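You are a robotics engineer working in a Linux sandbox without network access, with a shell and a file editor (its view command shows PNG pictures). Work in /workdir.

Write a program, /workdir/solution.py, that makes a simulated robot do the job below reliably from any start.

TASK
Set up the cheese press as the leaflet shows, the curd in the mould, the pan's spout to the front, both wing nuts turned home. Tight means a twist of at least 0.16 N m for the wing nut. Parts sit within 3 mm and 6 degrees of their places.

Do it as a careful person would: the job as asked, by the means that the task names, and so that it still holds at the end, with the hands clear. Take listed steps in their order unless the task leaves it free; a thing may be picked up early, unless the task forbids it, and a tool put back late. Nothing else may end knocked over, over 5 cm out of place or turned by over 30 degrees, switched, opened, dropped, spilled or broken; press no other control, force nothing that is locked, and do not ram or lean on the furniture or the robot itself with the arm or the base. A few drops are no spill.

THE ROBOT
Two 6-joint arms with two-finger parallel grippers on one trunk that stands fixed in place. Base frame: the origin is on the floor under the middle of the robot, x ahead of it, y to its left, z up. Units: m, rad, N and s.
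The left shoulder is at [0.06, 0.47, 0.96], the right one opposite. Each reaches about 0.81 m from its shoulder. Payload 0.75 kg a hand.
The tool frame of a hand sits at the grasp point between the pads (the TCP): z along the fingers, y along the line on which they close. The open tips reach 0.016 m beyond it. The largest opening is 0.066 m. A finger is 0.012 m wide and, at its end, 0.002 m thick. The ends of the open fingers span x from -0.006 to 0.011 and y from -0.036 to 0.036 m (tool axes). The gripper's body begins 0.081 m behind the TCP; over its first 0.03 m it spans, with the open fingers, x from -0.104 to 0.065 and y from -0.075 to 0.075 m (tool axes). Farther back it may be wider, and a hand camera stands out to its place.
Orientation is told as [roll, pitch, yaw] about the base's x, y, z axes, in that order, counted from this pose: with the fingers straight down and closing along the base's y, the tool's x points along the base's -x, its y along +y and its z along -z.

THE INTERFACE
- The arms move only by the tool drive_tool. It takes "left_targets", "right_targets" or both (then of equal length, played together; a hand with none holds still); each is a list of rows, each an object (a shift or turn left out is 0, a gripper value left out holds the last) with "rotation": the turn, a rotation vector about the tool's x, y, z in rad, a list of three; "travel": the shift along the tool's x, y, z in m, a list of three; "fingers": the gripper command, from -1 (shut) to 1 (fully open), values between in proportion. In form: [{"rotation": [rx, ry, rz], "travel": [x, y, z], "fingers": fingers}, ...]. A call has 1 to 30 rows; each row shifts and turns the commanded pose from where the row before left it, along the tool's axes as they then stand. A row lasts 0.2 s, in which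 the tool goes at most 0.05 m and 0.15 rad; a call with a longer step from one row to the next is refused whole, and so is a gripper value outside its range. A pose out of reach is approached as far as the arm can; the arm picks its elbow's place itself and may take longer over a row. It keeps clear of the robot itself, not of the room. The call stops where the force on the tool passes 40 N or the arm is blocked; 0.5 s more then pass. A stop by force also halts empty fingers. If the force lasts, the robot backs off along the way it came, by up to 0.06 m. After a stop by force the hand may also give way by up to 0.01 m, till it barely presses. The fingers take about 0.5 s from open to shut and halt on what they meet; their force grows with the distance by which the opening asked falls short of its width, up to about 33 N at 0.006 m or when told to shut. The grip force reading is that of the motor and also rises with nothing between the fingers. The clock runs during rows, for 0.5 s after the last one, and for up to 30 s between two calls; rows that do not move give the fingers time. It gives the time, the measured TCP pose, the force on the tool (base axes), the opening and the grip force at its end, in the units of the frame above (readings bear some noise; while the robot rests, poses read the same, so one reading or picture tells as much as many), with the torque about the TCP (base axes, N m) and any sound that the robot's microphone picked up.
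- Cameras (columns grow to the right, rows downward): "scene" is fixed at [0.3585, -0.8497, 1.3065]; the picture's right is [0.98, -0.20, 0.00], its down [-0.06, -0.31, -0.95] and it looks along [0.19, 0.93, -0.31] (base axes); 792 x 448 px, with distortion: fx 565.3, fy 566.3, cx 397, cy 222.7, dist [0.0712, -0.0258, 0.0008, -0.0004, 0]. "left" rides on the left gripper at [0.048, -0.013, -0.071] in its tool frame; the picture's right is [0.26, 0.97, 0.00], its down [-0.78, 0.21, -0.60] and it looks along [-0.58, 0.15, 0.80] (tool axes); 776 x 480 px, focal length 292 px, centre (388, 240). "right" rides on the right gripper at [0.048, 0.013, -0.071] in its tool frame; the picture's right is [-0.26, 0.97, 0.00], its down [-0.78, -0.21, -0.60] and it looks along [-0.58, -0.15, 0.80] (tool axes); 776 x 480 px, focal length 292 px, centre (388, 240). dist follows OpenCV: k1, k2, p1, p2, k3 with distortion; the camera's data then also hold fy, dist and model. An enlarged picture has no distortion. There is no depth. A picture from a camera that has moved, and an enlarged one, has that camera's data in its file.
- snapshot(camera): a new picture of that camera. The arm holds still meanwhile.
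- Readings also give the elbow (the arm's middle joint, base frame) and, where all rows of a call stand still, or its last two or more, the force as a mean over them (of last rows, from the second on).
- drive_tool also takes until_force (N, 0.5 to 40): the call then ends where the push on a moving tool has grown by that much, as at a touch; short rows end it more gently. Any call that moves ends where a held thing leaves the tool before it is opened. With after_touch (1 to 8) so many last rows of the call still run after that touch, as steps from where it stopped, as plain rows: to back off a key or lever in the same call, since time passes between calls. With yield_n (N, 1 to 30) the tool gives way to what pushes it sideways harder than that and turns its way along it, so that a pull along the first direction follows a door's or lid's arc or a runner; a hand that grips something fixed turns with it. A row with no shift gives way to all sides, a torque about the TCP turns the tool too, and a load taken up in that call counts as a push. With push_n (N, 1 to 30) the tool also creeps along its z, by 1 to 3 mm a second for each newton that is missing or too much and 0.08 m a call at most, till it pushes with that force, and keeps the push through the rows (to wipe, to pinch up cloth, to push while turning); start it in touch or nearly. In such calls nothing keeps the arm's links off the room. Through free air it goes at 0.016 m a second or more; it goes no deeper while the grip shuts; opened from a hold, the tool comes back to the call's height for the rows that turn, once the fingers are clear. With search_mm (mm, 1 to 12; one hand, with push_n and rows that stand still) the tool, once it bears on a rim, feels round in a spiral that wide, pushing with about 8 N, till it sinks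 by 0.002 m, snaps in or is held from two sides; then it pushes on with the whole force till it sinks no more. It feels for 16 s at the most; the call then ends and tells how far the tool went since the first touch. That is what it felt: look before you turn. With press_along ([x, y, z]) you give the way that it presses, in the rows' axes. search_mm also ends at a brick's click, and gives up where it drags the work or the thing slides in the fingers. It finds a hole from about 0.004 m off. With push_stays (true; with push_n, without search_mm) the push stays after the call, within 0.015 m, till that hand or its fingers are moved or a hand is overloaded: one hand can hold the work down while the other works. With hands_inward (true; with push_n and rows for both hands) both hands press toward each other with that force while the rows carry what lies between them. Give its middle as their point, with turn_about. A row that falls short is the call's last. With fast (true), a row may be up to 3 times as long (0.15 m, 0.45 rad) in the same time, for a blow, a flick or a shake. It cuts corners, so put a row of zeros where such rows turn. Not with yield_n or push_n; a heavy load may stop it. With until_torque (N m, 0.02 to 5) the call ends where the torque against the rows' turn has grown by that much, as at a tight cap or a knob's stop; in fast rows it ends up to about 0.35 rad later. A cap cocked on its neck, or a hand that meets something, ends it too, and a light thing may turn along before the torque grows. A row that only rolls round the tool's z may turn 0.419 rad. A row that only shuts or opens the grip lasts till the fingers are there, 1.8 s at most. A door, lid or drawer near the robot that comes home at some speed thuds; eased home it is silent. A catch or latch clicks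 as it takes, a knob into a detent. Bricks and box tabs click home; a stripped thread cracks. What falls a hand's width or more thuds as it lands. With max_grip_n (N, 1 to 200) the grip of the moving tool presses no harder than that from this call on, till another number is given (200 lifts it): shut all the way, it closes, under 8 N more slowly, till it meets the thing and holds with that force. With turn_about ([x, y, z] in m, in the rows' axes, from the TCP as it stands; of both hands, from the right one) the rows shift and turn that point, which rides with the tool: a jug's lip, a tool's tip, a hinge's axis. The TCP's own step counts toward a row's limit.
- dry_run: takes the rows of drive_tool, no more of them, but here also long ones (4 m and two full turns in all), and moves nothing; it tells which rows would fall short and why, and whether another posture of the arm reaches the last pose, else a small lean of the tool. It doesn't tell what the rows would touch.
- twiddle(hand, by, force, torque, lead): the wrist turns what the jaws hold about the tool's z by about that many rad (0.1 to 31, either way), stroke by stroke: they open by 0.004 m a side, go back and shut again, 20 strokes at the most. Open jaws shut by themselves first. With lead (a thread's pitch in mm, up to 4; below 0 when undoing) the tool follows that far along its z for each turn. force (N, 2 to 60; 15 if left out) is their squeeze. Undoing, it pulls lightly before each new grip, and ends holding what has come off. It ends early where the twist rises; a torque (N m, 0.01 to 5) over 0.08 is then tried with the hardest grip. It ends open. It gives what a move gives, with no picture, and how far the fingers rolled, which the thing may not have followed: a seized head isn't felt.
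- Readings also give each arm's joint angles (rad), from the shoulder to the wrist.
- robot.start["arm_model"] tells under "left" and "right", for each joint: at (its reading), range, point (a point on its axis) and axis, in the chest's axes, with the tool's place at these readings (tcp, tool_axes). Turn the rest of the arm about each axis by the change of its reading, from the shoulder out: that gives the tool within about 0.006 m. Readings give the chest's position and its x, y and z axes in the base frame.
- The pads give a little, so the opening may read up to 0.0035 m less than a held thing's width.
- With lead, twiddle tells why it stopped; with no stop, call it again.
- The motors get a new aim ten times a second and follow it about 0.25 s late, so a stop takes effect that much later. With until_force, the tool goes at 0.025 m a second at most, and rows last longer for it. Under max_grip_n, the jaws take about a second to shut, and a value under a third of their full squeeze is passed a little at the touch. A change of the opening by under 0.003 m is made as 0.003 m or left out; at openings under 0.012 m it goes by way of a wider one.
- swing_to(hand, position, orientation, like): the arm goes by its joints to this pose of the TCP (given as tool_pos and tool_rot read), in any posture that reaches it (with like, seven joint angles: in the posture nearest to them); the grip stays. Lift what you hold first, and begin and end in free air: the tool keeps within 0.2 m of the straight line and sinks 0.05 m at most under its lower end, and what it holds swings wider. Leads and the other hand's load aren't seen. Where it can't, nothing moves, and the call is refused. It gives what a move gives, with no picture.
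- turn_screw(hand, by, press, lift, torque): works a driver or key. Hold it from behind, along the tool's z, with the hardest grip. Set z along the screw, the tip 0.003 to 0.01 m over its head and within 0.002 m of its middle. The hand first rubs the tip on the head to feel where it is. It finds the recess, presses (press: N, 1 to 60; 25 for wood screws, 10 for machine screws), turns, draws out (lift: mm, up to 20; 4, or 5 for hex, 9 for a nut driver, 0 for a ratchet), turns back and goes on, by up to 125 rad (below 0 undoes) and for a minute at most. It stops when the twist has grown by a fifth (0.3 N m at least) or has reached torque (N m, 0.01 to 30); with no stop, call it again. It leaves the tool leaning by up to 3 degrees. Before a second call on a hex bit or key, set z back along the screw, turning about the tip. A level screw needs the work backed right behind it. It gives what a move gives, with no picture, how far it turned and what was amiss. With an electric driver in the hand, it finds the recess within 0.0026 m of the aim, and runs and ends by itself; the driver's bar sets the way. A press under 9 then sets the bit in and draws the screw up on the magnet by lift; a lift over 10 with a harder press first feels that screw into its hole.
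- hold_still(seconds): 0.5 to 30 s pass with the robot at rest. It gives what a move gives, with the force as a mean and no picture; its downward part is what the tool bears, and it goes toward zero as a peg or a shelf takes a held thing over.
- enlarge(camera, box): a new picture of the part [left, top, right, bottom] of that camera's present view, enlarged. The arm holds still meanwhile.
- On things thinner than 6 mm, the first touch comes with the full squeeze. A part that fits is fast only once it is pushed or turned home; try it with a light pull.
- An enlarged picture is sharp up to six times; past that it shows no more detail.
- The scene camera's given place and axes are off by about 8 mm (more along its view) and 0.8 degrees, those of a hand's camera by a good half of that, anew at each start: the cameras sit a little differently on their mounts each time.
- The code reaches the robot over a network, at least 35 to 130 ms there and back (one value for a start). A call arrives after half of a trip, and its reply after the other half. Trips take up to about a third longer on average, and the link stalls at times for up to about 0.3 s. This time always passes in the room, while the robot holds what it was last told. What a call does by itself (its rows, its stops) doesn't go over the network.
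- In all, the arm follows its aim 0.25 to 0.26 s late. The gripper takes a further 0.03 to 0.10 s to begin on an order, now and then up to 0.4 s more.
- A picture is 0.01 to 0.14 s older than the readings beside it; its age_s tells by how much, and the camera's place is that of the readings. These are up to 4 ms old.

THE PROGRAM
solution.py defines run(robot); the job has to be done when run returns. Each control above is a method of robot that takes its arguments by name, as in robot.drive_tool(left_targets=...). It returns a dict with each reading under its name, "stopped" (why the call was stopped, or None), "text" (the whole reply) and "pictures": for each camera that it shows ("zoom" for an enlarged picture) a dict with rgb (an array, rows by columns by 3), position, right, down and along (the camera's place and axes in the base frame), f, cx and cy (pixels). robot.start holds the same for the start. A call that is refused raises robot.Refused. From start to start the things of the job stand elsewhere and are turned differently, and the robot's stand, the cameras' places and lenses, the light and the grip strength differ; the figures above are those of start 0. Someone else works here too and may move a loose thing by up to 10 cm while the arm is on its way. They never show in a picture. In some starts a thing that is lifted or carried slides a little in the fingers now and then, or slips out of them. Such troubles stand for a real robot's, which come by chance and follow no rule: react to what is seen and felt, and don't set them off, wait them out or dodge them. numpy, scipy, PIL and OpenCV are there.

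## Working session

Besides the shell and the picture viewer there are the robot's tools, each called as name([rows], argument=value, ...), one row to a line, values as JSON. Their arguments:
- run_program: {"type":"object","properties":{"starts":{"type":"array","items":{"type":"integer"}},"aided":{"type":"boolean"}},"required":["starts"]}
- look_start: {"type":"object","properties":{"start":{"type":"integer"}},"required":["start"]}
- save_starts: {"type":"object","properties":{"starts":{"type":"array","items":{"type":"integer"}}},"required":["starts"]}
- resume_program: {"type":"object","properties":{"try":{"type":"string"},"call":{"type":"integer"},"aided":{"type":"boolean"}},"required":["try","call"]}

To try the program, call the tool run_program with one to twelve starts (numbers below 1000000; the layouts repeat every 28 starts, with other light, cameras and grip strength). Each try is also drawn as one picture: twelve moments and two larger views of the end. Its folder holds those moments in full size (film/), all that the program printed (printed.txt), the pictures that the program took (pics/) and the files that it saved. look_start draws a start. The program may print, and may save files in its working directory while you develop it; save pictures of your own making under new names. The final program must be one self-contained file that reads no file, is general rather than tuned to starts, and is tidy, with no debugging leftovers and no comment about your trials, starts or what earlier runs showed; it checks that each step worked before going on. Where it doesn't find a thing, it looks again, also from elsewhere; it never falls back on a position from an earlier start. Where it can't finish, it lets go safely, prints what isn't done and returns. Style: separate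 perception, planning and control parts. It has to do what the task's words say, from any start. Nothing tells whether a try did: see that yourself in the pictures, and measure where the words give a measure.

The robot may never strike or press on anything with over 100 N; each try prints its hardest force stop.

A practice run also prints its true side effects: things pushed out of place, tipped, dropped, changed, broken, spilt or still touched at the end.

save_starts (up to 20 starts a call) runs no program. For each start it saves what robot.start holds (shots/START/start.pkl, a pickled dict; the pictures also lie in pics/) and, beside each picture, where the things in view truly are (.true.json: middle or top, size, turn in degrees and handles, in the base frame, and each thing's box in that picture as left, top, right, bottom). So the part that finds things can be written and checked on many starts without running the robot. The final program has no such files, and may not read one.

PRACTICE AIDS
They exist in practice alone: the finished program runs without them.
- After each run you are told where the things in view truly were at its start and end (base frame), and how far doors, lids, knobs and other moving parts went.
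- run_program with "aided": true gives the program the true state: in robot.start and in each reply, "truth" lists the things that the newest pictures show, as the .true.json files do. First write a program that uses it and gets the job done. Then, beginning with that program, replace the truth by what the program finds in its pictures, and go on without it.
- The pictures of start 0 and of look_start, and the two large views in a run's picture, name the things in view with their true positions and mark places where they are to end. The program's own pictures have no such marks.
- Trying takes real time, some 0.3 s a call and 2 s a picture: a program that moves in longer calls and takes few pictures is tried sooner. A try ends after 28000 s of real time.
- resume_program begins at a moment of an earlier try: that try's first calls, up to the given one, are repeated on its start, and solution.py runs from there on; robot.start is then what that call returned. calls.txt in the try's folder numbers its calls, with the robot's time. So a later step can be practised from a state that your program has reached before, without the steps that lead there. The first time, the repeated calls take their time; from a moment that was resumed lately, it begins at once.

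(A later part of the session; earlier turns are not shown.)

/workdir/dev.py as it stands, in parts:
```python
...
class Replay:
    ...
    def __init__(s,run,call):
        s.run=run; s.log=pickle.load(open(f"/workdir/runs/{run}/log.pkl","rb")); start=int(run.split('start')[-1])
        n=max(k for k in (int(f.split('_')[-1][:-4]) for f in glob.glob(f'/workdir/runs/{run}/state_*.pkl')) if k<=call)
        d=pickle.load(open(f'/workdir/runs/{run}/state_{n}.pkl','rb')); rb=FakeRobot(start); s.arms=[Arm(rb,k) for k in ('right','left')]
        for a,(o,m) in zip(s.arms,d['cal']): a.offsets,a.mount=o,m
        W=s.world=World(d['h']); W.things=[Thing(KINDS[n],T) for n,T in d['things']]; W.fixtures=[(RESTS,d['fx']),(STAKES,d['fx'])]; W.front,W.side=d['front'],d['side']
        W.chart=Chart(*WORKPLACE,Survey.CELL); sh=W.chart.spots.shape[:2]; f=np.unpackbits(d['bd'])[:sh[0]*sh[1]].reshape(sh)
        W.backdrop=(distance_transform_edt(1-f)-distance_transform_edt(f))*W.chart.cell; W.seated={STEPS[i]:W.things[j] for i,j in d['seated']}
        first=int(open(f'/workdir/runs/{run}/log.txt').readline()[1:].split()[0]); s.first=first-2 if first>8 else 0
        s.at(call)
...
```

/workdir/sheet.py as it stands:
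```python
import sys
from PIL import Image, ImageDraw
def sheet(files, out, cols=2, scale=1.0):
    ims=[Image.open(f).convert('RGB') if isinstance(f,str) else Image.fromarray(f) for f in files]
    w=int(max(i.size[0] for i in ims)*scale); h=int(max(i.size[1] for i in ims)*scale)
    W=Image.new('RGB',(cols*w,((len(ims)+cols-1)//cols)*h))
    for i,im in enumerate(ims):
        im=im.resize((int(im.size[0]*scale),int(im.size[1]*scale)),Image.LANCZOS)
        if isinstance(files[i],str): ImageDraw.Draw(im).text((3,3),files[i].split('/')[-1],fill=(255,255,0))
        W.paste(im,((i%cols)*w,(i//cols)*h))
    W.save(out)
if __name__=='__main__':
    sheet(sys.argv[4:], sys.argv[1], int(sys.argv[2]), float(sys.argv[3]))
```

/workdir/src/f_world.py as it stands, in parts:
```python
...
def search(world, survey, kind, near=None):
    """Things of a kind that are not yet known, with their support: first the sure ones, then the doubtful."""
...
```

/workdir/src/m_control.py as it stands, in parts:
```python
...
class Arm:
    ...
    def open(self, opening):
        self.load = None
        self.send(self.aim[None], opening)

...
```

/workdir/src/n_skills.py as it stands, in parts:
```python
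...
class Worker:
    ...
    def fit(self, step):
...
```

```bash
cd /workdir && cat t47.py t48.py t49.py lg.py cl.py tr.py; ls runs | tail -30; nproc; free -g
```

```text
import os; os.environ['OMP_NUM_THREADS']='1'; os.environ['OPENBLAS_NUM_THREADS']='1'
from dev import *
def scores(shots,thing,others,reach,n=240):
    feature = Shape(*thing.kind.shape.solids[1:]); out=[]
    for pose in thing.pose @ turn(Z, circle(n)):
        tr=trace_body(shots,feature,pose,pose,reach*MM,[(thing.kind.shape,pose),*others],2*MM)
        out.append(matched_edges(tr,np.zeros(6),1.2)[1].sum()/(tr.weight.sum()+10) if tr else 0)
    out=np.array(out); return (2*out+np.roll(out,1)+np.roll(out,-1))/4
def report(tag,shots,thing,others,true):
    o=tag
    for reach in (2,4):
        t=time.time(); sc=scores(shots,thing,others,reach); d=abs(wrap(heading(thing.pose)+circle(len(sc))-true*DEG))/DEG
        o+=' | r%d true %.2f false %.2f med %.2f err %.0f %.1fs'%(reach,sc[d<5].max(),sc[d>16].max(),np.median(sc),d[sc.argmax()],time.time()-t)
    print(o,flush=True)
if __name__=='__main__':
    R=Replay('025_start12',146); W=R.world; pan=W.all(PAN)[0]
    sh=[R.shot(e['n']) for e in R.log if 138<=e['n']<=146 and e['name']=='enlarge']; t=next(t for t in sh[-1].truth if t['name']=='drip pan')
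    pan.pose=shift([.594,.371,.927])@turn(Z,1.); pan.pose,s=fit_pose(sh,PAN.shape,pan.pose,doubt(2,1,1,0),narrowing(4)); print(s)
    report('again',sh,pan,W.bodies([pan,*W.all(BOARD)]),t['yaw'])
    for s in (0,3,6,9,10,12,15,21):
        run='025_start%d'%s; L=open(f'runs/{run}/log.txt').read().splitlines()
        for k,name in ((PAN,'drip pan'),(GRID,'draining grid')):
            i=next(i for i,l in enumerate(L) if 'align' in l and k.name in l); c=int(L[i+1][1:].split()[0]); R=Replay(run,c); W=R.world; sh=R.shot(c); th=W.all(k)[0]
            step=next(st for st in STEPS if st.kind is k); th.pose=step.place(W); W.seated[step]=th; measure_press(W,[sh],doubt(2,.7,0,1),6); measure_thing(W,[sh],th,doubt(2.5,0,0,0),7)
            report('align %d %s'%(s,k.name),[sh],th,W.bodies([th]),next(t for t in sh.truth if t['name']==name)['yaw'])
    for s in range(0,28,2):
        arms,shots,h=load_survey(survey_run(s)); W=load_world(s)
        for k,name in ((PAN,'drip pan'),):
            th=W.all(k)[0]; t=[t for t in all_truth(s) if t['name']==name]
            if t: report('survey %d %s'%(s,k.name),best_views(shots,th.centre,5),th,W.bodies([th,*W.all(BOARD)]),t[0]['yaw'])
from dev import *
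def views_of(run,what):
    L=open(f'runs/{run}/log.txt').read().splitlines()
    return sorted(set(int(l[1:].split()[0]) for l in L if what in l))
if __name__=='__main__':
    ims=[]
    for run,k in (('025_start12',1),('025_start0',1),('025_start6',1),('025_start21',1),('025_start10',1),('025_start3',1)):
        c=views_of(run,'thing spring')[k]; R=Replay(run,c); s=R.shot(c); t=min((t for t in s.truth if t['name']=='press spring'),key=lambda t:norm(s.eye-t['centre'])); print(run,c,t,s.file)
        ims.append(s.rgb[:,128:648])
    Image.fromarray(np.vstack([np.hstack(ims[:3]),np.hstack(ims[3:])])).save('/tmp/b.jpg',quality=90)
from t48 import *
class Coil(Lathe):
    def __init__(s,R=7.7,w=1.3,h=1.3,z0=1.3,p0=2.7,a=1.0,n=8,hand=1):
        super().__init__([(R-w-0.2,z0),(R-w+0.5,z0+0.5),(R-w+0.5,40-z0-1.5),(R-w-0.2,40-z0-1.5)]); s.p=(R,w,h,z0,p0,a,n,hand); s.centre=np.array([0,0,.02]); s.radius=.022
    def edges(s,eye,step):
        R,w,h,z0,p0,a,n,hand=s.p; t=np.linspace(0,n,160); z=np.interp(t,[0,a,n-a,n],[z0,z0+p0*a,40-z0-p0*a,40-z0])
        out=np.stack([np.cos(2*np.pi*t),hand*np.sin(2*np.pi*t),0*t],1); P=[];D=[]
        for dr,dz in ((w,0),(0,h),(0,-h),(-w,0)):
            p=((R+dr)*out+np.outer(z+dz,Z))*MM; d=unit(np.gradient(p,axis=0)); v=eye-(R*out+np.outer(z,Z))*MM if not hasattr(s,'fix') else 0
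            vr,vz=(v*out).sum(1),v[:,2]; ok=(np.sign(dr)*vr+np.sign(dz)*vz)>-(abs(vz) if dr else abs(vr))
            P.append(p[ok]);D.append(d[ok])
        return np.concatenate(P),np.concatenate(D)
def standing():
    V=[]
    for run in ('025_start12','025_start0','025_start6','025_start21','025_start10','025_start3'):
        for c in views_of(run,'thing spring')[:4]:
            R=Replay(run,c); s=R.shot(c); T=[t for t in s.truth if t['name']=='press spring']
            th=min(R.world.all(SPRING),key=lambda t:norm(s.project(t.centre)[0]-[388,240])); t=min(T,key=lambda t:norm(th.centre-t['centre']))
            if norm(th.centre-t['centre'])<0.015 and not t['tilt']: V.append((run,c,s,th,t,R))
    return V
if __name__=='__main__':
    V=standing(); poses=[]
    for run,c,s,th,t,R in V:
        P=levelled(th.pose) if slant(th.pose)<1 else levelled(shift(th.centre-0.02*Z)); P[2,3]=R.world.ground(th.centre)[0]; o=[]
        for hand in (1,-1):
            C=Coil(hand=hand); fits=[fit_pose([s],C,shift([dx,dy,0])@P@turn(Z,a),doubt(2,1,1,10),narrowing(4)) for a in circle(8) for dx,dy in((0,0),(.003,0),(-.003,0),(0,.003),(0,-.003))]; b=max(fits,key=lambda f:f[1]); o.append(b)
        print(run,c,'%.2f %.2f'%(o[0][1],o[1][1]),(place_of(o[0][0])-place_of(P))*1e3,'yaw',round(wrap(heading(o[0][0])-t['yaw']*DEG)/DEG),round(wrap(heading(o[1][0])-t['yaw']*DEG)/DEG)); poses.append(o)
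    pickle.dump(poses,open('/tmp/sp.pkl','wb'))
"""lg.py RUN [from [to]] [-a]: compact log"""
import sys,re
a=[x for x in sys.argv[1:] if x[0]!='-']; ALL='-a' in sys.argv; BRIEF='-b' in sys.argv
lo=int(a[1]) if len(a)>1 else 0; hi=int(a[2]) if len(a)>2 else 1e9
prev=None
for l in open('/workdir/runs/%s/log.txt'%a[0]):
    m=re.match(r'#(\d+) t(\d+) r(\d+) +(.*)',l)
    if not m: continue
    n,t,r,x=int(m[1]),m[2],m[3],m[4]
    if not lo<=n<=hi: continue
    x=re.sub(r'\[ +','[',re.sub(r' +',' ',x)); x=re.sub(r'(\d)\.([ \]])',r'\1\2',x)
    f=re.match(r'fit(\d+) (\w*) (\w+) v(\d+) sup (\S+) d \[(.*?)\] \[(.*?)\]',x)
    if f:
        d=[float(v) for v in f[6].split()]; ro=[float(v) for v in f[7].split()]
        if BRIEF or not (ALL or float(f[5])<.4 or max(map(abs,d))>2.2 or max(map(abs,ro))>3): continue
        x='f%s %s %s %s %s | %s'%(f[1],f[2][:1],f[3],f[5][1:],' '.join('%.1f'%v for v in d),' '.join('%.0f'%v for v in ro))
        print(' ',x); continue
    if x.startswith(('settle','plan_transfer','shut','plan_pull')) and not ALL: continue
    if x.startswith('checkpoint'): continue
    if x.startswith('!!'):
        if x[-30:]==prev: continue
        prev=x[-30:]
    else: prev=None
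    if BRIEF and x.startswith(('take','insert','drag','put_down','lettering')): continue
    print('#%d t%s r%s'%(n,t,r),x[:130])
"""cl.py RUN a b: calls"""
import sys,pickle,numpy as np
np.set_printoptions(precision=1,suppress=True,linewidth=200)
L=pickle.load(open('/workdir/runs/%s/log.pkl'%sys.argv[1],'rb')); a,b=map(int,sys.argv[2:4])
import re
first=int(re.match(r'#(\d+)',open('/workdir/runs/%s/log.txt'%sys.argv[1]).readline())[1]); first=first-2 if first>8 else 0
for e in L:
    if a<=e['n']+first<=b:
        kw=e['kw']; s='left' if 'left_targets' in kw or kw.get('hand')=='left' or kw.get('camera')=='left' else 'right'
        rows=kw.get(s+'_targets',[])
        print(e['n']+first,e['name'][:5],s[0],len(rows),{k:v for k,v in kw.items() if not k.endswith('targets') and k not in('camera','box','hand','like','position','orientation')},rows[0].get('fingers','') if rows else '',*([ 't%.1f'%e['time_s'],np.array(e[s+'_tool_pos'])*1e3,'w%.1f'%(e[s+'_width']*1e3),'g',e[s+'_finger_force'],'F',e[s+'_force'],'M',e[s+'_moment']] if s+'_width' in e else []),e.get('stopped') or '', e.get('sound') or '')
"""tr.py RUN a b names...: truth of things relative to the base (mm) at picture calls"""
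import sys,pickle,numpy as np,re
np.set_printoptions(precision=1,suppress=True,linewidth=200)
lg=pickle.load(open('/workdir/runs/%s/log.pkl'%sys.argv[1],'rb')); a,b=map(int,sys.argv[2:4]); names=sys.argv[4:]
first=int(re.match(r'#(\d+)',open('/workdir/runs/%s/log.txt'%sys.argv[1]).readline())[1]); first=first-2 if first>8 else 0
base=None; prev=None
for e in lg:
    T=e.get('truth') or []
    base=next((t for t in T if t['name']=='press base'),base)
    if a<=e['n']+first<=b and T and base:
        o=''
        for n in names:
            for t in T:
                if n in t['name'] and 'board' not in t['name']:
                    d=(np.array(t['centre'][:2])-base['centre'][:2])*1e3
                    if np.linalg.norm(d)<150: o+=' %s(%.0f %.0f z%.0f t%d y%.0f)'%(n,*d,(t['foot_top_z'][0]-base['foot_top_z'][0])*1e3,t.get('tilt',0),(t['yaw']-base['yaw']+180)%360-180)
        if o and o!=prev: print(e['n']+first,'base(%.0f %.0f)'%tuple(np.array(base['centre'][:2])*1e3),o)
        prev=o or prev
020_start3
020_start4
020_start5
020_start6
021_start3
021_start5
021_start6
021_start9
022_start3
022_start5
022_start6
022_start9
023_start3
023_start5
023_start6
023_start9
024_start0
024_start10
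024_start12
024_start3
024_start6
024_start9
025_start0
025_start10
025_start12
025_start15
025_start21
025_start3
025_start6
025_start9
2
               total        used        free      shared  buff/cache   available
Mem:               3           0           3           0           0           3
Swap:              0           0           0
```

```bash
cd /workdir && for s in 0 3; do echo == $s; n=$(grep -n 'fit step7' runs/025_start$s/log.txt | head -1 | sed 's/.*#\([0-9]*\) .*/\1/'); python3 lg.py 025_start$s $n 2000 | cut -c1-150 | tail -60; done
```

```text
== 0
== 3
```

```bash
cd /workdir && for s in 0 3 6 9 10 15 21; do echo == $s; python3 lg.py 025_start$s -b | grep -E 'fit step|!!' | tail -12 | cut -c1-110; done
```

```text
== 0
#289 t437 r756 fit step7:spring
#317 t477 r832 fit step8:spring
#362 t534 r935 fit step9:washer
#371 t555 r963 !! take Lost the washer was lost from sight
#382 t575 r993 fit step9:washer
#392 t594 r1021 !! take Lost the washer was lost from sight
#403 t613 r1048 fit step9:washer
#413 t635 r1081 !! take Lost the washer was lost from sight
#424 t658 r1118 fit step9:washer
#424 t658 r1122 !! plan_transfer Trouble no way to bring the washer to its place
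#424 t658 r1122 fit step9:washer
#424 t658 r1126 !! plan_transfer Trouble no way to bring the washer to its place
== 3
#206 t349 r581 fit step5:pusher
#253 t424 r691 fit step6:bar
#285 t467 r766 fit step7:spring
#310 t508 r828 !! take Lost the spring was lost from sight
#320 t530 r857 fit step7:spring
#323 t538 r864 !! take Trouble the left arm does not reach there
#323 t538 r864 fit step7:spring
#327 t542 r871 !! take Lost the spring was lost from sight
#336 t562 r897 fit step7:spring
#339 t570 r907 !! take Trouble the left arm does not reach there
#339 t570 r907 fit step7:spring
#343 t574 r915 !! take Lost the spring was lost from sight
== 6
#260 t380 r619 fit step3:curd
#324 t484 r782 fit step4:follower
#352 t530 r858 fit step5:pusher
#381 t568 r921 fit step6:bar
#436 t651 r1042 fit step7:spring
#472 t708 r1129 !! insert Trouble the spring has slid in the fingers
#472 t708 r1129 fit step7:spring
#476 t714 r1143 !! insert Trouble the spring has slid in the fingers
#476 t714 r1143 fit step7:spring
#513 t756 r1247 !! insert Lost the base was lost from sight
#513 t756 r1281 !! plan_transfer Trouble no way to bring the spring to its place
#513 t756 r1311 !! plan_transfer Trouble no way to bring the spring to its place
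== 9
#98 t158 r262 fit step2:mould
#118 t181 r308 fit step3:curd
#160 t246 r430 fit step4:follower
#185 t287 r504 fit step5:pusher
#218 t325 r569 fit step6:bar
#289 t421 r740 !! insert Trouble the bar does not go in
#289 t421 r740 fit step6:bar
#375 t508 r956 !! insert Trouble the bar does not go in
#375 t508 r956 fit step6:bar
#375 t508 r958 !! plan_transfer Trouble no way to bring the bar to its place
#375 t508 r958 fit step6:bar
#375 t508 r961 !! plan_transfer Trouble no way to bring the bar to its place
== 10
#319 t476 r839 fit step5:pusher
#366 t553 r957 fit step6:bar
#432 t646 r1113 !! insert Trouble the bar does not go in
#432 t646 r1113 fit step6:bar
#446 t664 r1153 fit step7:spring
#450 t676 r1170 !! take Trouble the left arm does not reach there
#450 t676 r1170 fit step7:spring
#454 t681 r1179 !! take Lost the spring was lost from sight
#462 t698 r1204 fit step7:spring
#509 t769 r1340 !! insert Stopped the left arm was stopped: stopped in row 6 (left hand): the force on the too
#583 t930 r1557 !! find_again Trouble the spring is nowhere to be seen
#654 t1091 r1773 !! find_again Trouble the spring is nowhere to be seen
== 15
#274 t461 r739 fit step4:follower
#298 t497 r804 fit step5:pusher
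#346 t586 r938 fit step6:bar
#356 t604 r958 !! take Lost the bar was lost from sight
#370 t632 r996 fit step6:bar
#381 t648 r1019 !! take Lost the bar was lost from sight
#411 t694 r1095 fit step6:bar
#479 t776 r1268 !! insert Trouble the bar does not go in
#479 t776 r1268 fit step6:bar
#534 t830 r1382 !! insert Trouble the bar does not go in
#534 t830 r1382 fit step6:bar
#583 t879 r1489 !! insert Trouble the bar does not go in
== 21
#236 t379 r635 fit step3:curd
#262 t426 r712 fit step4:follower
#291 t470 r782 fit step5:pusher
#321 t509 r850 fit step6:bar
#368 t581 r963 fit step7:spring
#424 t647 r1093 !! insert Trouble the right arm does not reach there
#424 t647 r1093 fit step7:spring
#424 t647 r1124 !! plan_transfer Trouble no way to bring the spring to its place
#424 t647 r1124 fit step7:spring
#424 t647 r1168 !! plan_transfer Trouble no way to bring the spring to its place
#424 t647 r1168 fit step7:spring
#424 t647 r1206 !! plan_transfer Trouble no way to bring the spring to its place
```

```bash
cd /workdir && python3 lg.py 025_start9 218 262 -a | cut -c1-120; python3 tr.py 025_start9 218 262 bar pusher
```

```text
  f105 p press .62 0.3 -0.3 0.2 | -0 0 -0
  f106 t pusher .70 0.3 -0.0 0.0 | -0 0 -0
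  f107 t mould .85 -0.0 0.2 0.0 | -0 0 0
#218 t325 r569 fit step6:bar
#218 t325 r572 plan_transfer -> [<right lean 29 az 84 at [548 -230 926] c0.1> <right lean 30 az -6 at [408 -32 926] c0.0
#218 t325 r572 take bar[548 -230 936] t0 <right lean 29 az 84 at [548 -230 926] c0.1>
  f108 t bar .92 0.4 -1.4 1.9 | -0 -1 -0
  f109 t bar .90 0.1 0.2 -0.2 | 0 0 0
#226 t340 r589 settle 2 [0.67 0.8 0.13]
#227 t341 r590 shut -> 35.4 F [6.9 2.8 -0.2]
  f110 l bar .88 -0.5 0.1 -0.2 | 0 -0 -0
#229 t343 r595 plan_transfer -> [<right lean 30 az -36 at [376 -63 926] c0.2> <left lean 40 az -36 at [376 -63 926] c0.0
#229 t343 r595 put_down <right lean 30 az -36 at [376 -63 926] c0.2>
  f111 l bar .84 0.2 -0.0 0.2 | 0 0 -0
#232 t350 r608 settle 1 [0.06 0.08 0.63]
  f112 t bar .82 1.8 -0.9 5.9 | -4 -5 0
#236 t355 r618 plan_transfer -> [<left lean 46 az -36 at [379 -65 932] c0.0> <left lean 40 az 17 at [419 137 1088] c1.8 
#236 t355 r618 take bar[378 -64 942] t6 <left lean 46 az -36 at [379 -65 932] c0.0>
  f113 t bar .85 1.8 -1.0 4.3 | -0 1 0
  f114 t bar .83 -0.2 0.2 0.3 | -0 -0 0
#244 t370 r636 settle 2 [-0.91 -0.4 0.22]
#245 t372 r639 shut -> 35.4 F [3.3 -6.3 0.9]
  f115 l bar .76 -0.8 0.3 -0.1 | -0 -0 -0
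#247 t373 r643 plan_transfer -> [<left lean 39 az 17 at [419 137 1088] c0.9 FINAL>] 0s
#247 t373 r643 insert step6:bar <left lean 39 az 17 at [419 137 1088] c0.9 FINAL>
  f116 l bar .80 -0.0 -0.1 -0.2 | 0 0 -0
  f117 p press .65 -0.9 -0.1 -0.1 | -0 -0 0
  f118 l bar .30 0.9 0.6 -0.5 | -1 1 -0
  f119 l bar .79 2.5 0.1 2.5 | -0 4 -0
  f120 p press .61 0.7 -1.2 -0.0 | -0 0 1
#254 t385 r663 settle 2 [0.05 -0.25 0.53]
  f121 l bar .78 -0.0 -0.0 0.1 | -0 0 0
  f122 p press .61 0.1 -0.1 -0.1 | -0 0 0
  f123 l bar .37 1.4 0.1 0.8 | -0 2 -0
  f124 l bar .80 1.4 0.0 1.1 | -0 3 0
#261 t392 r678 settle 3 [0.07 -0.47 -0.38]
  f125 l bar .75 0.0 -0.0 0.0 | -0 0 0
  f126 p press .61 0.1 -0.0 -0.1 | -0 0 0
218 base(426 127)  pusher(0 0 z102 t0 y-106)
248 base(426 127)  bar(45 77 z251 t1 y-180) pusher(0 0 z102 t0 y-106)
250 base(426 127)  pusher(0 0 z102 t0 y-106)
252 base(426 127)  bar(1 -1 z248 t1 y-179) pusher(0 0 z102 t0 y-106)
253 base(426 127)  bar(-1 -1 z234 t1 y-179) pusher(0 0 z102 t0 y-106)
254 base(426 127)  bar(-1 -1 z239 t1 y-179) pusher(0 -1 z102 t0 y-106)
256 base(426 127)  bar(-1 0 z218 t3 y-180) pusher(0 0 z102 t0 y-106)
258 base(426 127)  bar(-1 -2 z241 t1 y-179) pusher(0 -1 z102 t0 y-106)
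259 base(426 127)  bar(0 -2 z237 t1 y-179) pusher(0 -1 z102 t0 y-106)
260 base(426 127)  bar(-1 -2 z238 t1 y-180) pusher(0 -1 z102 t0 y-106)
261 base(426 127)  bar(-1 -1 z238 t1 y-180) pusher(0 -1 z102 t0 y-106)
```

```bash
cd /workdir && python3 lg.py 025_start9 262 300 -a | cut -c1-120 | head -50; python3 tr.py 025_start9 262 300 bar; python3 cl.py 025_start9 253 266; cd runs/025_start9; python3 ../../sheet.py /tmp/a.jpg 3 0.6 fit121.jpg fit122.jpg fit124.jpg fit125.jpg fit127.jpg fit128.jpg
```

```text
  f125 l bar .75 0.0 -0.0 0.0 | -0 0 0
  f126 p press .61 0.1 -0.0 -0.1 | -0 0 0
  f127 l bar .21 -0.1 -1.4 -1.0 | 2 1 -0
  f128 l bar .61 -0.7 0.4 3.2 | 1 4 -2
#266 t397 r689 settle 1 [-0.46 0.03 0.56]
  f129 l bar .62 -0.3 0.0 1.0 | -0 0 0
  f130 p press .62 0.1 0.0 -0.0 | -0 0 -0
  f131 l bar .66 1.7 -0.4 -0.1 | -1 1 2
#273 t403 r702 settle 3 [0.37 0.65 0.33]
  f132 l bar .67 1.5 -0.2 0.0 | -1 1 2
  f133 p press .62 0.0 -0.0 -0.0 | -0 0 0
#275 t405 r705 settle 1 [-0.08 -0.1 -0.34]
  f134 l bar .66 1.9 -0.4 -0.2 | -1 1 2
  f135 p press .61 0.0 0.0 -0.0 | -0 0 0
  f136 l bar .63 0.4 -0.3 0.9 | -1 1 2
  f137 l bar .48 -0.7 -0.0 1.3 | -1 -0 1
  f138 l bar .47 -1.8 -0.2 1.3 | -0 -1 -0
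#284 t416 r729 settle 3 [0.56 0.08 0.58]
  f139 l bar .57 -0.2 -0.3 0.3 | 0 -0 0
  f140 p press .61 0.0 -0.0 -0.0 | -0 0 0
  f141 l bar .68 1.5 -0.6 -0.1 | -1 1 2
#289 t421 r740 !! insert Trouble the bar does not go in
#289 t421 r740 fit step6:bar
#289 t421 r740 plan_transfer -> [<left lean 52 az 18 at [419 136 1088] c0.4 FINAL>] 0s
#289 t421 r740 insert step6:bar <left lean 52 az 18 at [419 136 1088] c0.4 FINAL>
  f142 l bar .65 1.6 -0.4 -0.2 | -1 1 2
  f143 p press .64 -0.5 -0.0 -0.2 | -0 0 0
  f144 l bar .62 1.6 -0.4 -0.1 | -1 1 2
  f145 p press .54 1.3 0.4 -0.1 | -0 0 -1
#298 t433 r762 settle 4 [-1.24 -0.4 0.02]
  f146 l bar .67 1.8 -0.6 -0.3 | -1 1 2
  f147 p press .53 0.5 0.0 0.3 | -0 0 0
262 base(426 127)  bar(-1 -1 z238 t1 y-180)
263 base(426 127)  bar(0 0 z218 t4 y-180)
265 base(426 127)  bar(-4 -2 z241 t2 y-180)
266 base(426 127)  bar(-3 -4 z238 t2 y-180)
268 base(426 127)  bar(-4 -2 z235 t1 y-179)
270 base(426 127)  bar(-4 -1 z242 t0 y-179)
271 base(426 127)  bar(-2 0 z238 t0 y-179)
273 base(426 127)  bar(-1 1 z239 t0 y-179)
275 base(426 127)  bar(-2 0 z238 t0 y-179)
277 base(426 127)  bar(-1 0 z224 t1 y-180)
279 base(426 127)  bar(-1 0 z173 t1 y-180)
281 base(426 127)  bar(-5 -3 z242 t0 y-180)
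282 base(426 127)  bar(-5 -3 z239 t1 y-180)
283 base(426 127)  bar(-5 -2 z239 t1 y-180)
284 base(426 127)  bar(-6 -3 z239 t0 y-180)
286 base(426 127)  bar(-6 -3 z235 t1 y-180)
288 base(426 127)  bar(-4 -1 z243 t0 y-180)
289 base(426 127)  bar(-3 -1 z250 t0 y-179)
290 base(426 127)  bar(45 76 z254 t0 y-179)
294 base(426 127)  bar(-2 -3 z247 t0 y-180)
295 base(426 127)  bar(-1 -2 z235 t0 y-180)
296 base(426 127)  bar(-1 -2 z235 t1 y-180)
297 base(426 127)  bar(-3 -2 z237 t0 y-180)
298 base(426 127)  bar(-3 -2 z238 t0 y-180)
300 base(426 127)  bar(-2 -2 z239 t0 y-180)
253 drive l 2 {}  t383.9 [ 384.9  108.4 1171.8] w35.4 g 23.0 F [7.6, -14.2, 6.9] M [0.16, 0.02, 0.12]  
254 drive l 2 {}  t384.8 [ 385.6  108.7 1175.5] w35.4 g 23.4 F [0.2, 1.2, -6.2] M [-0.08, 0.11, -0.07]  
255 enlar l 0 {}   
256 drive l 7 {}  t387.0 [ 385.5  110.  1161.8] w35.4 g 23.1 F [4.6, -9.4, 4.7] M [0.16, 0.01, 0.09]  
257 enlar l 0 {}   
258 drive l 6 {}  t388.9 [ 385.1  107.8 1176.7] w35.4 g 23.1 F [-6.2, 11.4, -8.8] M [-0.19, 0.01, -0.14]  
259 drive l 2 {}  t389.9 [ 385.2  107.7 1172. ] w35.4 g 22.4 F [7.9, -13.9, 6.7] M [0.08, 0.12, 0.08]  
260 drive l 2 {}  t390.8 [ 385.   108.1 1172.9] w35.4 g 23.1 F [6.1, -13.9, 5.2] M [0.05, 0.14, 0.07]  
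261 drive l 2 {}  t391.8 [ 384.9  108.5 1173.3] w35.4 g 23.5 F [5.0, -8.6, 2.9] M [-0.07, 0.09, -0.06]  
262 enlar l 0 {}   
263 drive l 7 {}  t394.0 [ 384.8  110.7 1162.5] w35.4 g 22.9 F [4.2, -4.4, 0.3] M [-0.2, -0.01, -0.31]  
264 enlar l 0 {}   
265 drive l 5 {}  t395.7 [ 381.   107.7 1175.8] w35.4 g 22.8 F [-4.7, 11.6, -8.1] M [-0.19, 0.03, -0.17]  
266 drive l 2 {}  t396.6 [ 381.8  106.5 1172.1] w35.4 g 23.2 F [1.7, -1.2, 2.9] M [-0.09, 0.11, -0.11]  
```

View /tmp/a.jpg

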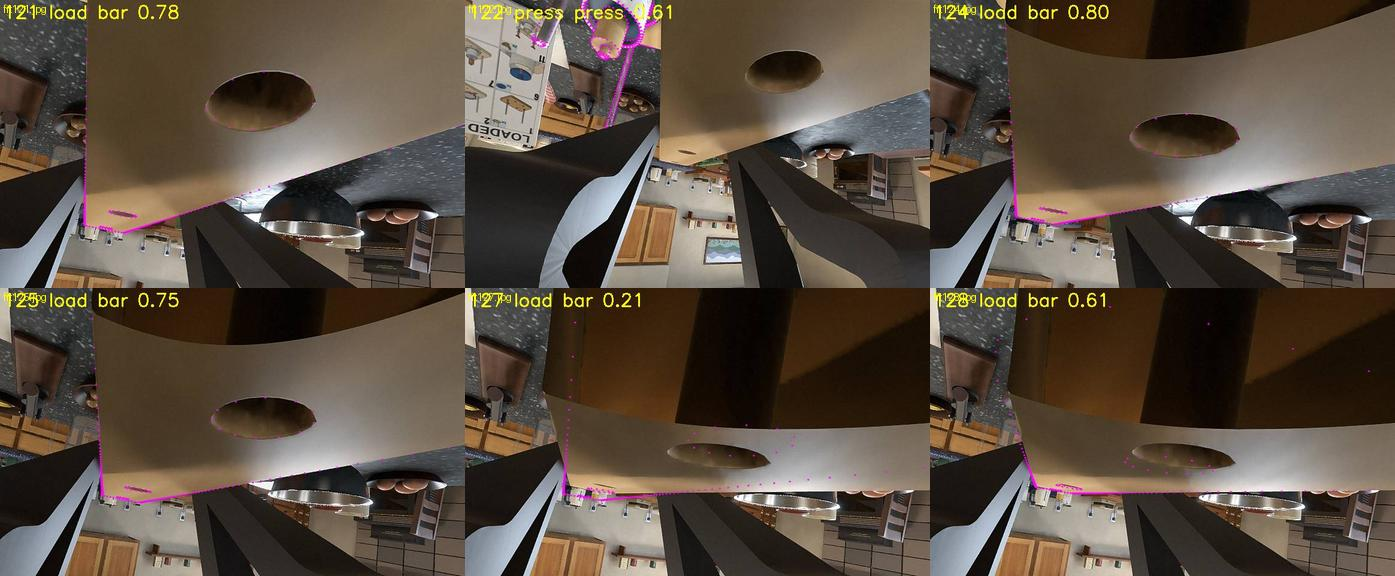

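```bash
cd /workdir && for s in 0 3 6 9 10 12 15 21; do python3 lg.py 025_start$s | grep 'insert step6' | head -1 | cut -c1-110; done; python3 lg.py 025_start15 346 440 | cut -c1-120; python3 tr.py 025_start15 346 440 bar | tail -22
```

```text
#253 t390 r665 insert step6:bar <left lean 50 az -97 at [485 160 1086] c1.7 FINAL>
#262 t441 r712 insert step6:bar <right lean 50 az -254 at [386 -8 1091] c1.5 FINAL>
#414 t625 r996 insert step6:bar <left lean 50 az 32 at [444 170 1093] c1.0 FINAL>
#247 t373 r643 insert step6:bar <left lean 39 az 17 at [419 137 1088] c0.9 FINAL>
#391 t600 r1025 insert step6:bar <left lean 39 az -92 at [384 124 1086] c0.4 FINAL>
#342 t537 r868 insert step6:bar <right lean 40 az 86 at [381 -26 1088] c0.7 FINAL>
#420 t706 r1113 insert step6:bar <right lean 50 az 89 at [418 30 1091] c1.7 FINAL>
#352 t559 r924 insert step6:bar <left lean 50 az -94 at [387 112 1092] c0.4 FINAL>
#346 t586 r938 fit step6:bar
#346 t586 r938 take bar[601 -400 936] t0 <right lean 60 az 72 at [601 -400 926] c0.7>
  f140 l bar .00 0.0 -0.0 0.0 | 0 0 -0
  f141 l bar .09 -0.4 3.9 -3.6 | -6 -18 -5
#356 t604 r958 !! take Lost the bar was lost from sight
#356 t604 r958 set_aside bar[602 -399 964] t1
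#356 t604 r960 put_down <right lean 59 az 77 at [619 -350 926] c0.2 FINAL>
#363 t615 r975 find_again bar[620 -351 936] t0
#370 t632 r996 fit step6:bar
#370 t632 r996 take bar[619 -352 936] t0 <right lean 60 az 78 at [619 -352 926] c0.8>
  f145 l bar .00 0.0 0.0 0.0 | -0 0 0
  f146 l bar .11 -0.9 1.9 -2.3 | -4 -15 -2
#381 t648 r1019 !! take Lost the bar was lost from sight
#381 t648 r1019 set_aside bar[620 -351 964] t1
#381 t648 r1022 put_down <right lean 60 az -268 at [605 -350 926] c0.6>
#388 t660 r1040 take bar[606 -349 936] t0 <right lean 50 az -268 at [606 -349 926] c0.5>
  f148 t bar .54 -0.1 -2.8 0.4 | -0 -0 0
#396 t668 r1056 put_down <right lean 50 az 89 at [584 -194 926] c0.1 FINAL>
#404 t679 r1073 find_again bar[585 -194 936] t0
#411 t694 r1095 fit step6:bar
#411 t694 r1095 take bar[585 -193 936] t0 <right lean 50 az 89 at [585 -193 926] c0.1>
#420 t706 r1113 insert step6:bar <right lean 50 az 89 at [418 30 1091] c1.7 FINAL>
  f163 p press .50 0.3 3.0 -0.8 | -0 -0 -1
424 base(413 32)  bar(-2 -1 z246 t1 y0)
425 base(413 32)  bar(1 -2 z234 t1 y0)
426 base(413 32)  bar(2 -4 z239 t0 y-1)
428 base(413 32)  bar(2 -3 z236 t0 y0)
430 base(413 32)  bar(2 -2 z237 t0 y0)
431 base(413 32)  bar(2 -3 z241 t0 y-1)
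433 base(413 32)  bar(2 3 z238 t0 y-1)
434 base(413 32)  bar(2 0 z235 t1 y-1)
435 base(413 32)  bar(3 0 z237 t0 y-1)
436 base(413 32)  bar(2 1 z237 t0 y-1)
438 base(413 32)  bar(4 0 z233 t1 y-2)
440 base(413 32)  bar(6 0 z243 t0 y-3)
```

```bash
cd /workdir && python3 lg.py 025_start15 420 450 -a | cut -c1-120 | head -40; cd runs/025_start15; python3 ../../sheet.py /tmp/a.jpg 3 0.6 fit140.jpg fit161.jpg fit163.jpg fit165.jpg fit166.jpg fit168.jpg
```

```text
  f154 l bar .62 -0.5 -0.2 0.1 | -0 -0 -0
#420 t706 r1113 plan_transfer -> [<right lean 50 az 89 at [418 30 1091] c1.7 FINAL>] 0s
#420 t706 r1113 insert step6:bar <right lean 50 az 89 at [418 30 1091] c1.7 FINAL>
  f155 l bar .55 0.1 0.2 0.0 | -0 0 -0
  f156 l bar .55 0.1 0.2 0.0 | -0 0 -0
  f157 p press .41 -0.4 0.5 1.7 | -0 -0 -0
  f158 l bar .55 0.1 0.2 -0.1 | -0 0 -0
  f159 p press .43 -0.1 0.1 0.0 | -0 -0 -0
#426 t715 r1135 settle 2 [0.23 -0.51 0.15]
  f160 l bar .55 0.1 0.1 0.0 | -0 0 -0
  f161 p press .50 0.5 0.7 0.0 | -0 0 0
#431 t720 r1146 settle 4 [-0.44 -1.27 1.83]
  f162 l bar .56 0.2 0.1 -0.1 | -0 0 -0
  f163 p press .50 0.3 3.0 -0.8 | -0 -0 -1
#436 t726 r1159 settle 4 [-0.48 0.55 -1 ]
  f164 l bar .55 0.1 0.1 -0.0 | -0 0 -0
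  f165 p press .51 2.0 0.2 -0.0 | 0 -0 -1
  f166 l bar .55 0.0 0.4 0.2 | -0 0 -0
#441 t732 r1176 settle 1 [0.73 -0.31 0.04]
  f167 l bar .55 0.2 0.3 0.0 | -0 0 -0
  f168 p press .51 2.0 0.1 -0.1 | 0 -0 -1
#444 t736 r1186 settle 2 [-0.2 -0.18 -0.25]
  f169 l bar .59 0.1 0.3 0.1 | -0 0 -0
  f170 p press .52 2.0 0.1 -0.1 | 0 -0 -1
#446 t738 r1191 settle 1 [0.06 0.5 -0.34]
  f171 l bar .61 0.0 0.2 0.2 | -0 0 -0
  f172 p press .48 -0.8 -0.3 -0.2 | 0 -0 -0
  f173 l bar .55 0.0 -0.0 -0.6 | -1 -0 1
  f174 l bar .53 0.7 0.3 -1.8 | 0 -1 1
```

View /tmp/a.jpg

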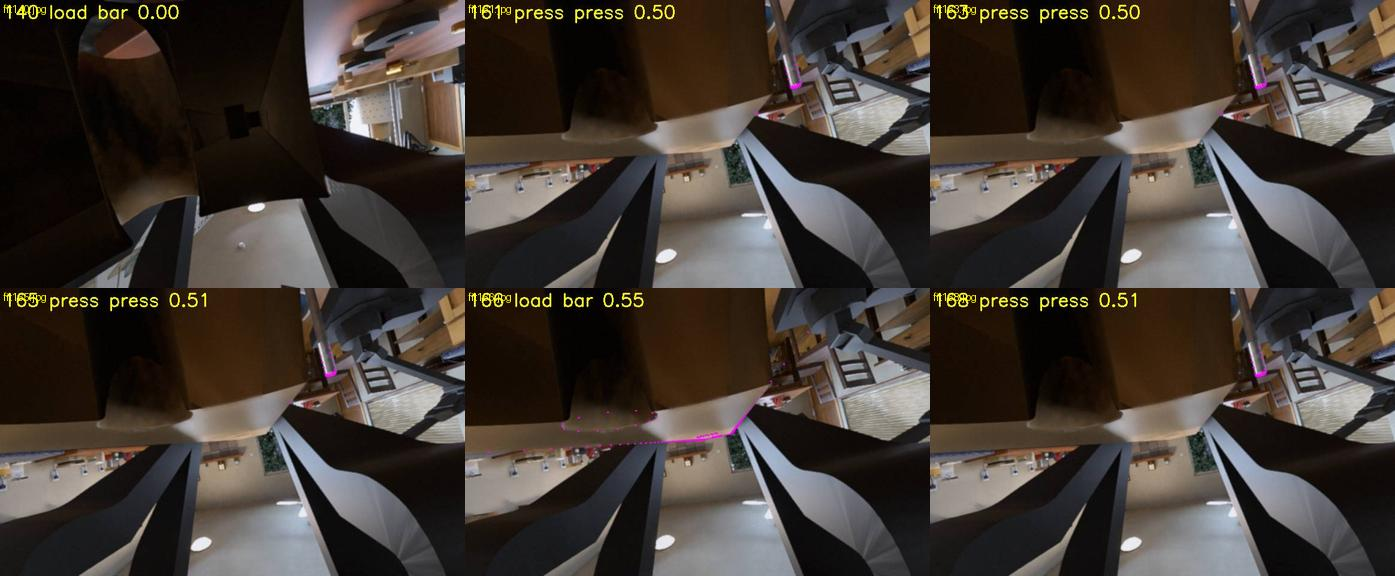

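```bash
cd /workdir && fs=""; for s in 0 3 6 10 12 21; do n=$(awk '/insert step6/{f=1} f&&/press press/{print $4; c++; if(c==2) exit}' runs/025_start$s/log.txt | tail -1 | sed 's/fit//'); fs="$fs runs/025_start$s/fit$(printf %03d $n).jpg"; done; python3 sheet.py /tmp/a.jpg 3 0.6 $fs
```

```text
Traceback (most recent call last):
  File "/workdir/sheet.py", line 13, in <module>
    sheet(sys.argv[4:], sys.argv[1], int(sys.argv[2]), float(sys.argv[3]))
    ~~~~~^^^^^^^^^^^^^^^^^^^^^^^^^^^^^^^^^^^^^^^^^^^^^^^^^^^^^^^^^^^^^^^^^
  File "/workdir/sheet.py", line 4, in sheet
    ims=[Image.open(f).convert('RGB') if isinstance(f,str) else Image.fromarray(f) for f in files]
         ~~~~~~~~~~^^^
FileNotFoundError: [Errno 2] No such file or directory: 'runs/025_start0/fit000.jpg'
```

View /tmp/a.jpg

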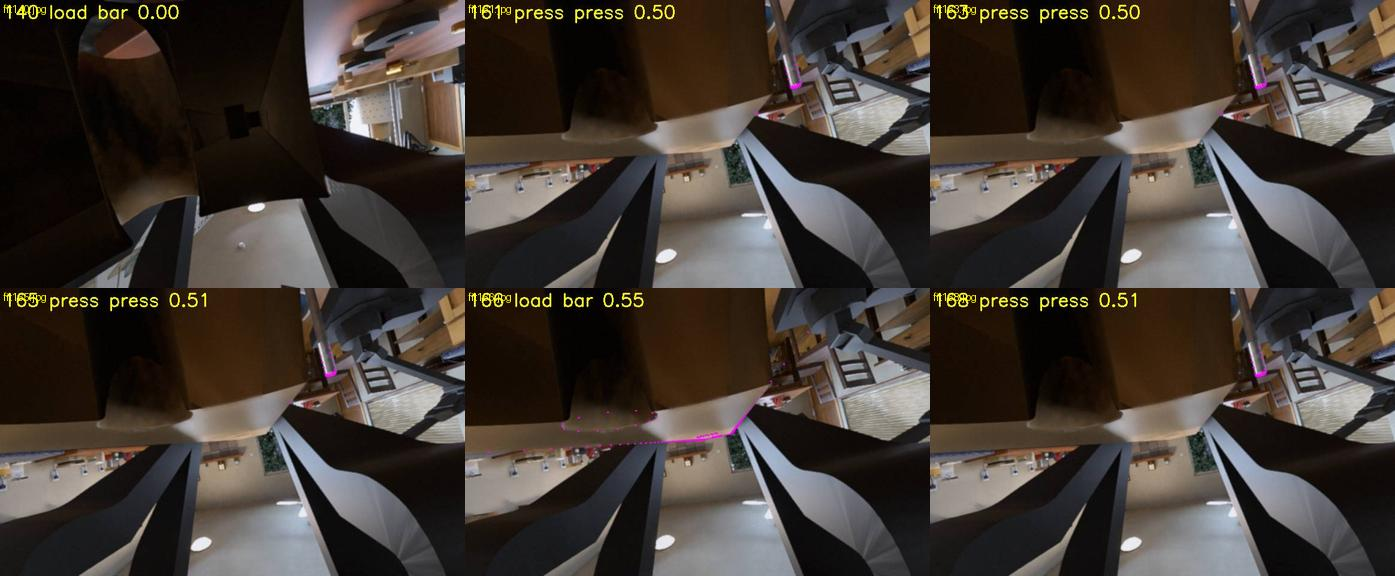

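```bash
cd /workdir && cat > fs.py <<'E'
"""fs.py after pattern k RUN...: sheet of the k-th fits matching pattern after a marker -> /tmp/a.jpg"""
import sys,re
from sheet import sheet
after,pat,ks=sys.argv[1:4]; fs=[]
for run in sys.argv[4:]:
    T=open(f'/workdir/runs/{run}/log.txt').read(); T=T[T.index(after):]
    N=[int(m[1]) for m in re.finditer(r'fit(\d+) (.*)',T) if re.search(pat,m[2])]
    fs+=[f'/workdir/runs/{run}/fit%03d.jpg'%N[int(k)] for k in ks.split(',') if int(k)<len(N)]
sheet(fs,'/tmp/a.jpg',3,0.6)
E
python3 fs.py 'insert step6' 'press press' 1 025_start{0,3,6,10,12,21}
```

```text
Traceback (most recent call last):
  File "/workdir/fs.py", line 6, in <module>
    T=open(f'/workdir/runs/{run}/log.txt').read(); T=T[T.index(after):]
                                                       ~~~~~~~^^^^^^^
ValueError: substring not found
```

View /tmp/a.jpg

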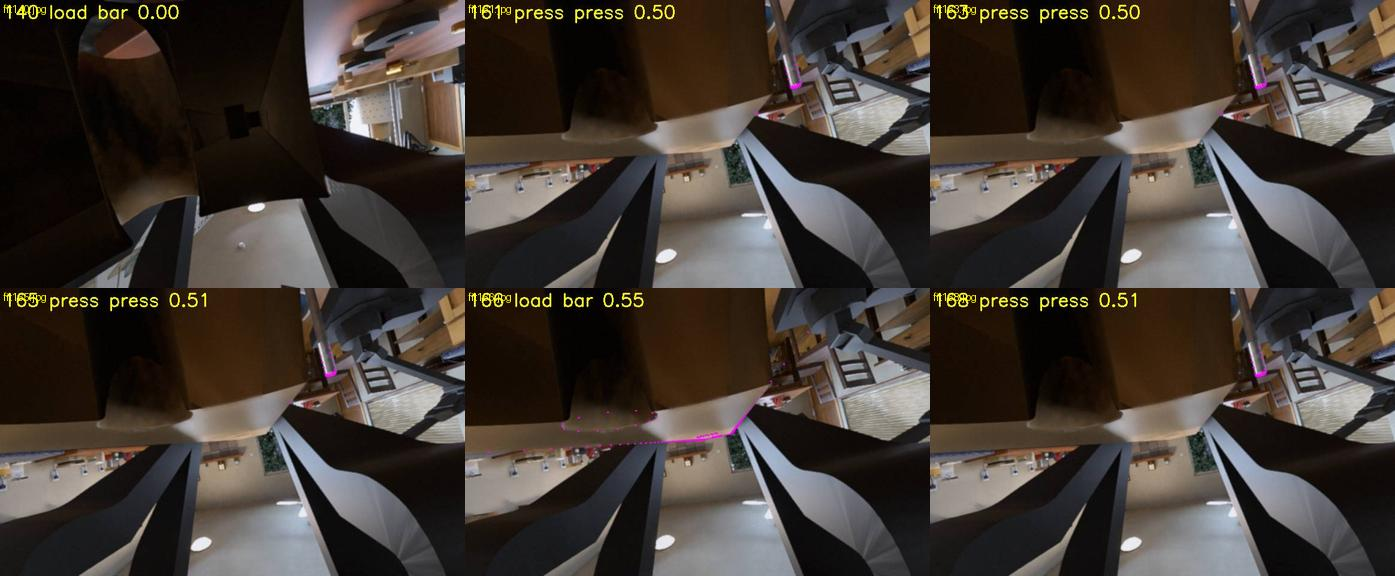

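```bash
cd /workdir && sed -i "s/\.read(); T=T/.read(); T=re.sub(' +',' ',T); T=T/" fs.py && python3 fs.py 'insert step6' 'press press' 1 025_start{0,3,6,10,12,21} && echo ok
```

```text
ok
```

View /tmp/a.jpg

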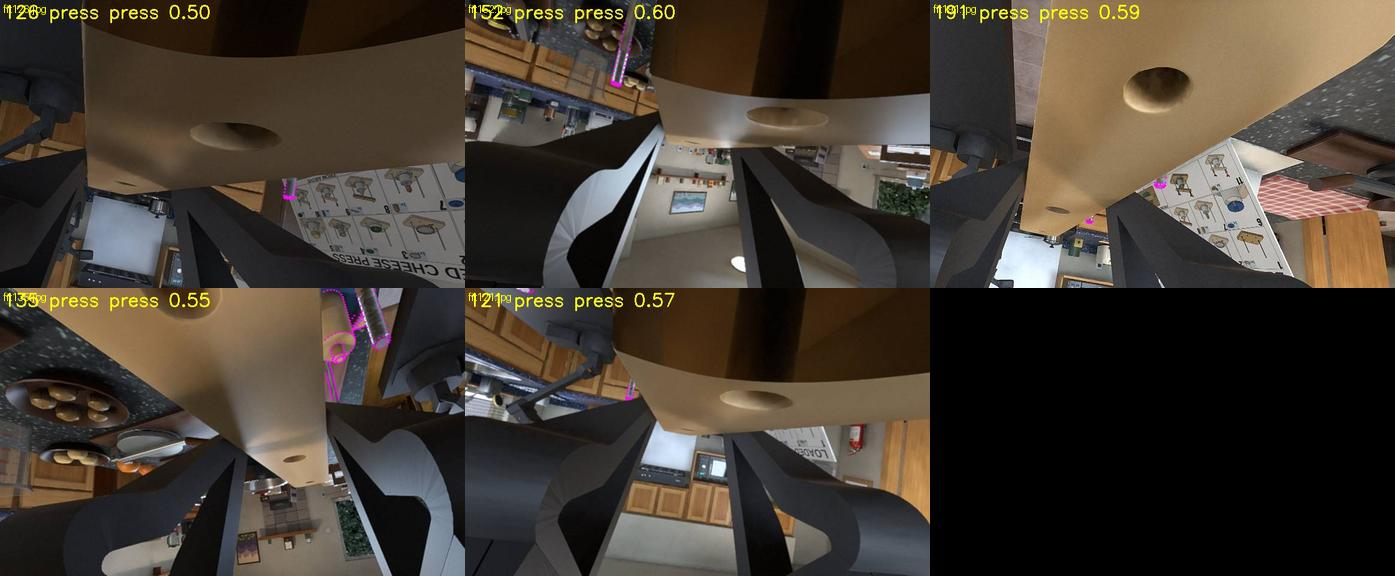

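```bash
cd /workdir && python3 lg.py 025_start6 436 513 | cut -c1-120 | head -40; python3 fs.py 'fit step7' 'spring|press' 0,2,5,8,12,16 025_start6
```

```text
#436 t651 r1042 fit step7:spring
#436 t651 r1044 take spring[586 -186 947] t0 <right lean 30 az 30 at [586 -186 927] c0.0>
  f162 t spring .39 -0.1 0.1 -1.7 | -0 0 0
  f163 l spring .39 -0.2 0.3 -0.6 | 1 0 -1
  f164 l spring .39 -1.8 0.6 -4.6 | 5 -4 5
#448 t670 r1069 put_down <right lean 30 az 46 at [376 -94 928] c0.0>
  f165 l spring .37 -1.1 -0.0 1.4 | 0 0 -0
  f166 t spring .41 -1.4 -1.0 -0.8 | 4 -4 0
#455 t680 r1088 take spring[374 -95 947] t5 <left lean 39 az -58 at [376 -93 927] c0.0>
  f167 t spring .30 1.1 -4.2 -0.8 | -8 0 -2
  f168 t spring .35 0.5 -0.4 -1.7 | -2 -1 -0
  f169 l spring .34 -3.1 0.4 0.7 | -0 1 0
  f170 l spring .38 -2.8 0.5 2.5 | 2 6 -2
#468 t701 r1113 insert step7:spring <left lean 40 az -27 at [523 220 1089] c0.1 FINAL>
  f171 l spring .29 0.0 0.5 3.3 | -1 6 1
  f172 l spring .44 -10.2 -2.4 -17.4 | 2 0 7
  f173 p press .47 -2.7 -2.3 0.1 | 0 -0 1
  f175 l spring .33 1.7 0.9 -3.1 | 3 -4 -2
  f176 l spring .50 -11.5 -0.6 -0.5 | -0 13 -0
  f177 p press .53 3.2 1.3 0.4 | 0 0 -0
#472 t708 r1129 !! insert Trouble the spring has slid in the fingers
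#472 t708 r1129 fit step7:spring
#472 t708 r1130 insert step7:spring <left lean 53 az -35 at [523 220 1109] c0.2 FINAL>
  f179 l spring .09 -0.9 3.2 -0.8 | 3 -1 -4
  f180 l spring .40 2.2 6.8 -0.5 | 9 -5 -17
  f183 l spring .38 2.4 -0.9 -0.8 | -1 -4 1
  f184 p press .38 1.9 0.5 -0.4 | 0 0 -0
  f185 p press .29 0.1 0.1 -1.4 | -0 0 0
#476 t714 r1143 !! insert Trouble the spring has slid in the fingers
#476 t714 r1143 fit step7:spring
#476 t714 r1143 insert step7:spring <left lean 46 az -24 at [523 221 1108] c1.9 FINAL>
  f186 l spring .40 -1.6 0.7 3.2 | 1 4 -1
  f189 l spring .42 -2.2 0.8 -0.7 | 0 2 -0
  f191 p press .31 -0.0 -0.1 1.1 | -0 0 0
  f192 l spring .35 1.0 -0.9 1.8 | -0 -1 0
  f193 l spring .41 3.8 -2.5 -14.5 | 2 -2 3
  f194 p press .31 -0.0 0.1 0.1 | 0 -0 0
  f195 p press .37 0.4 2.1 -0.2 | 0 -0 -0
  f196 l spring .47 -7.0 2.9 6.0 | 2 4 0
  f197 p press .35 -0.7 -1.5 0.2 | 0 -0 -0
```

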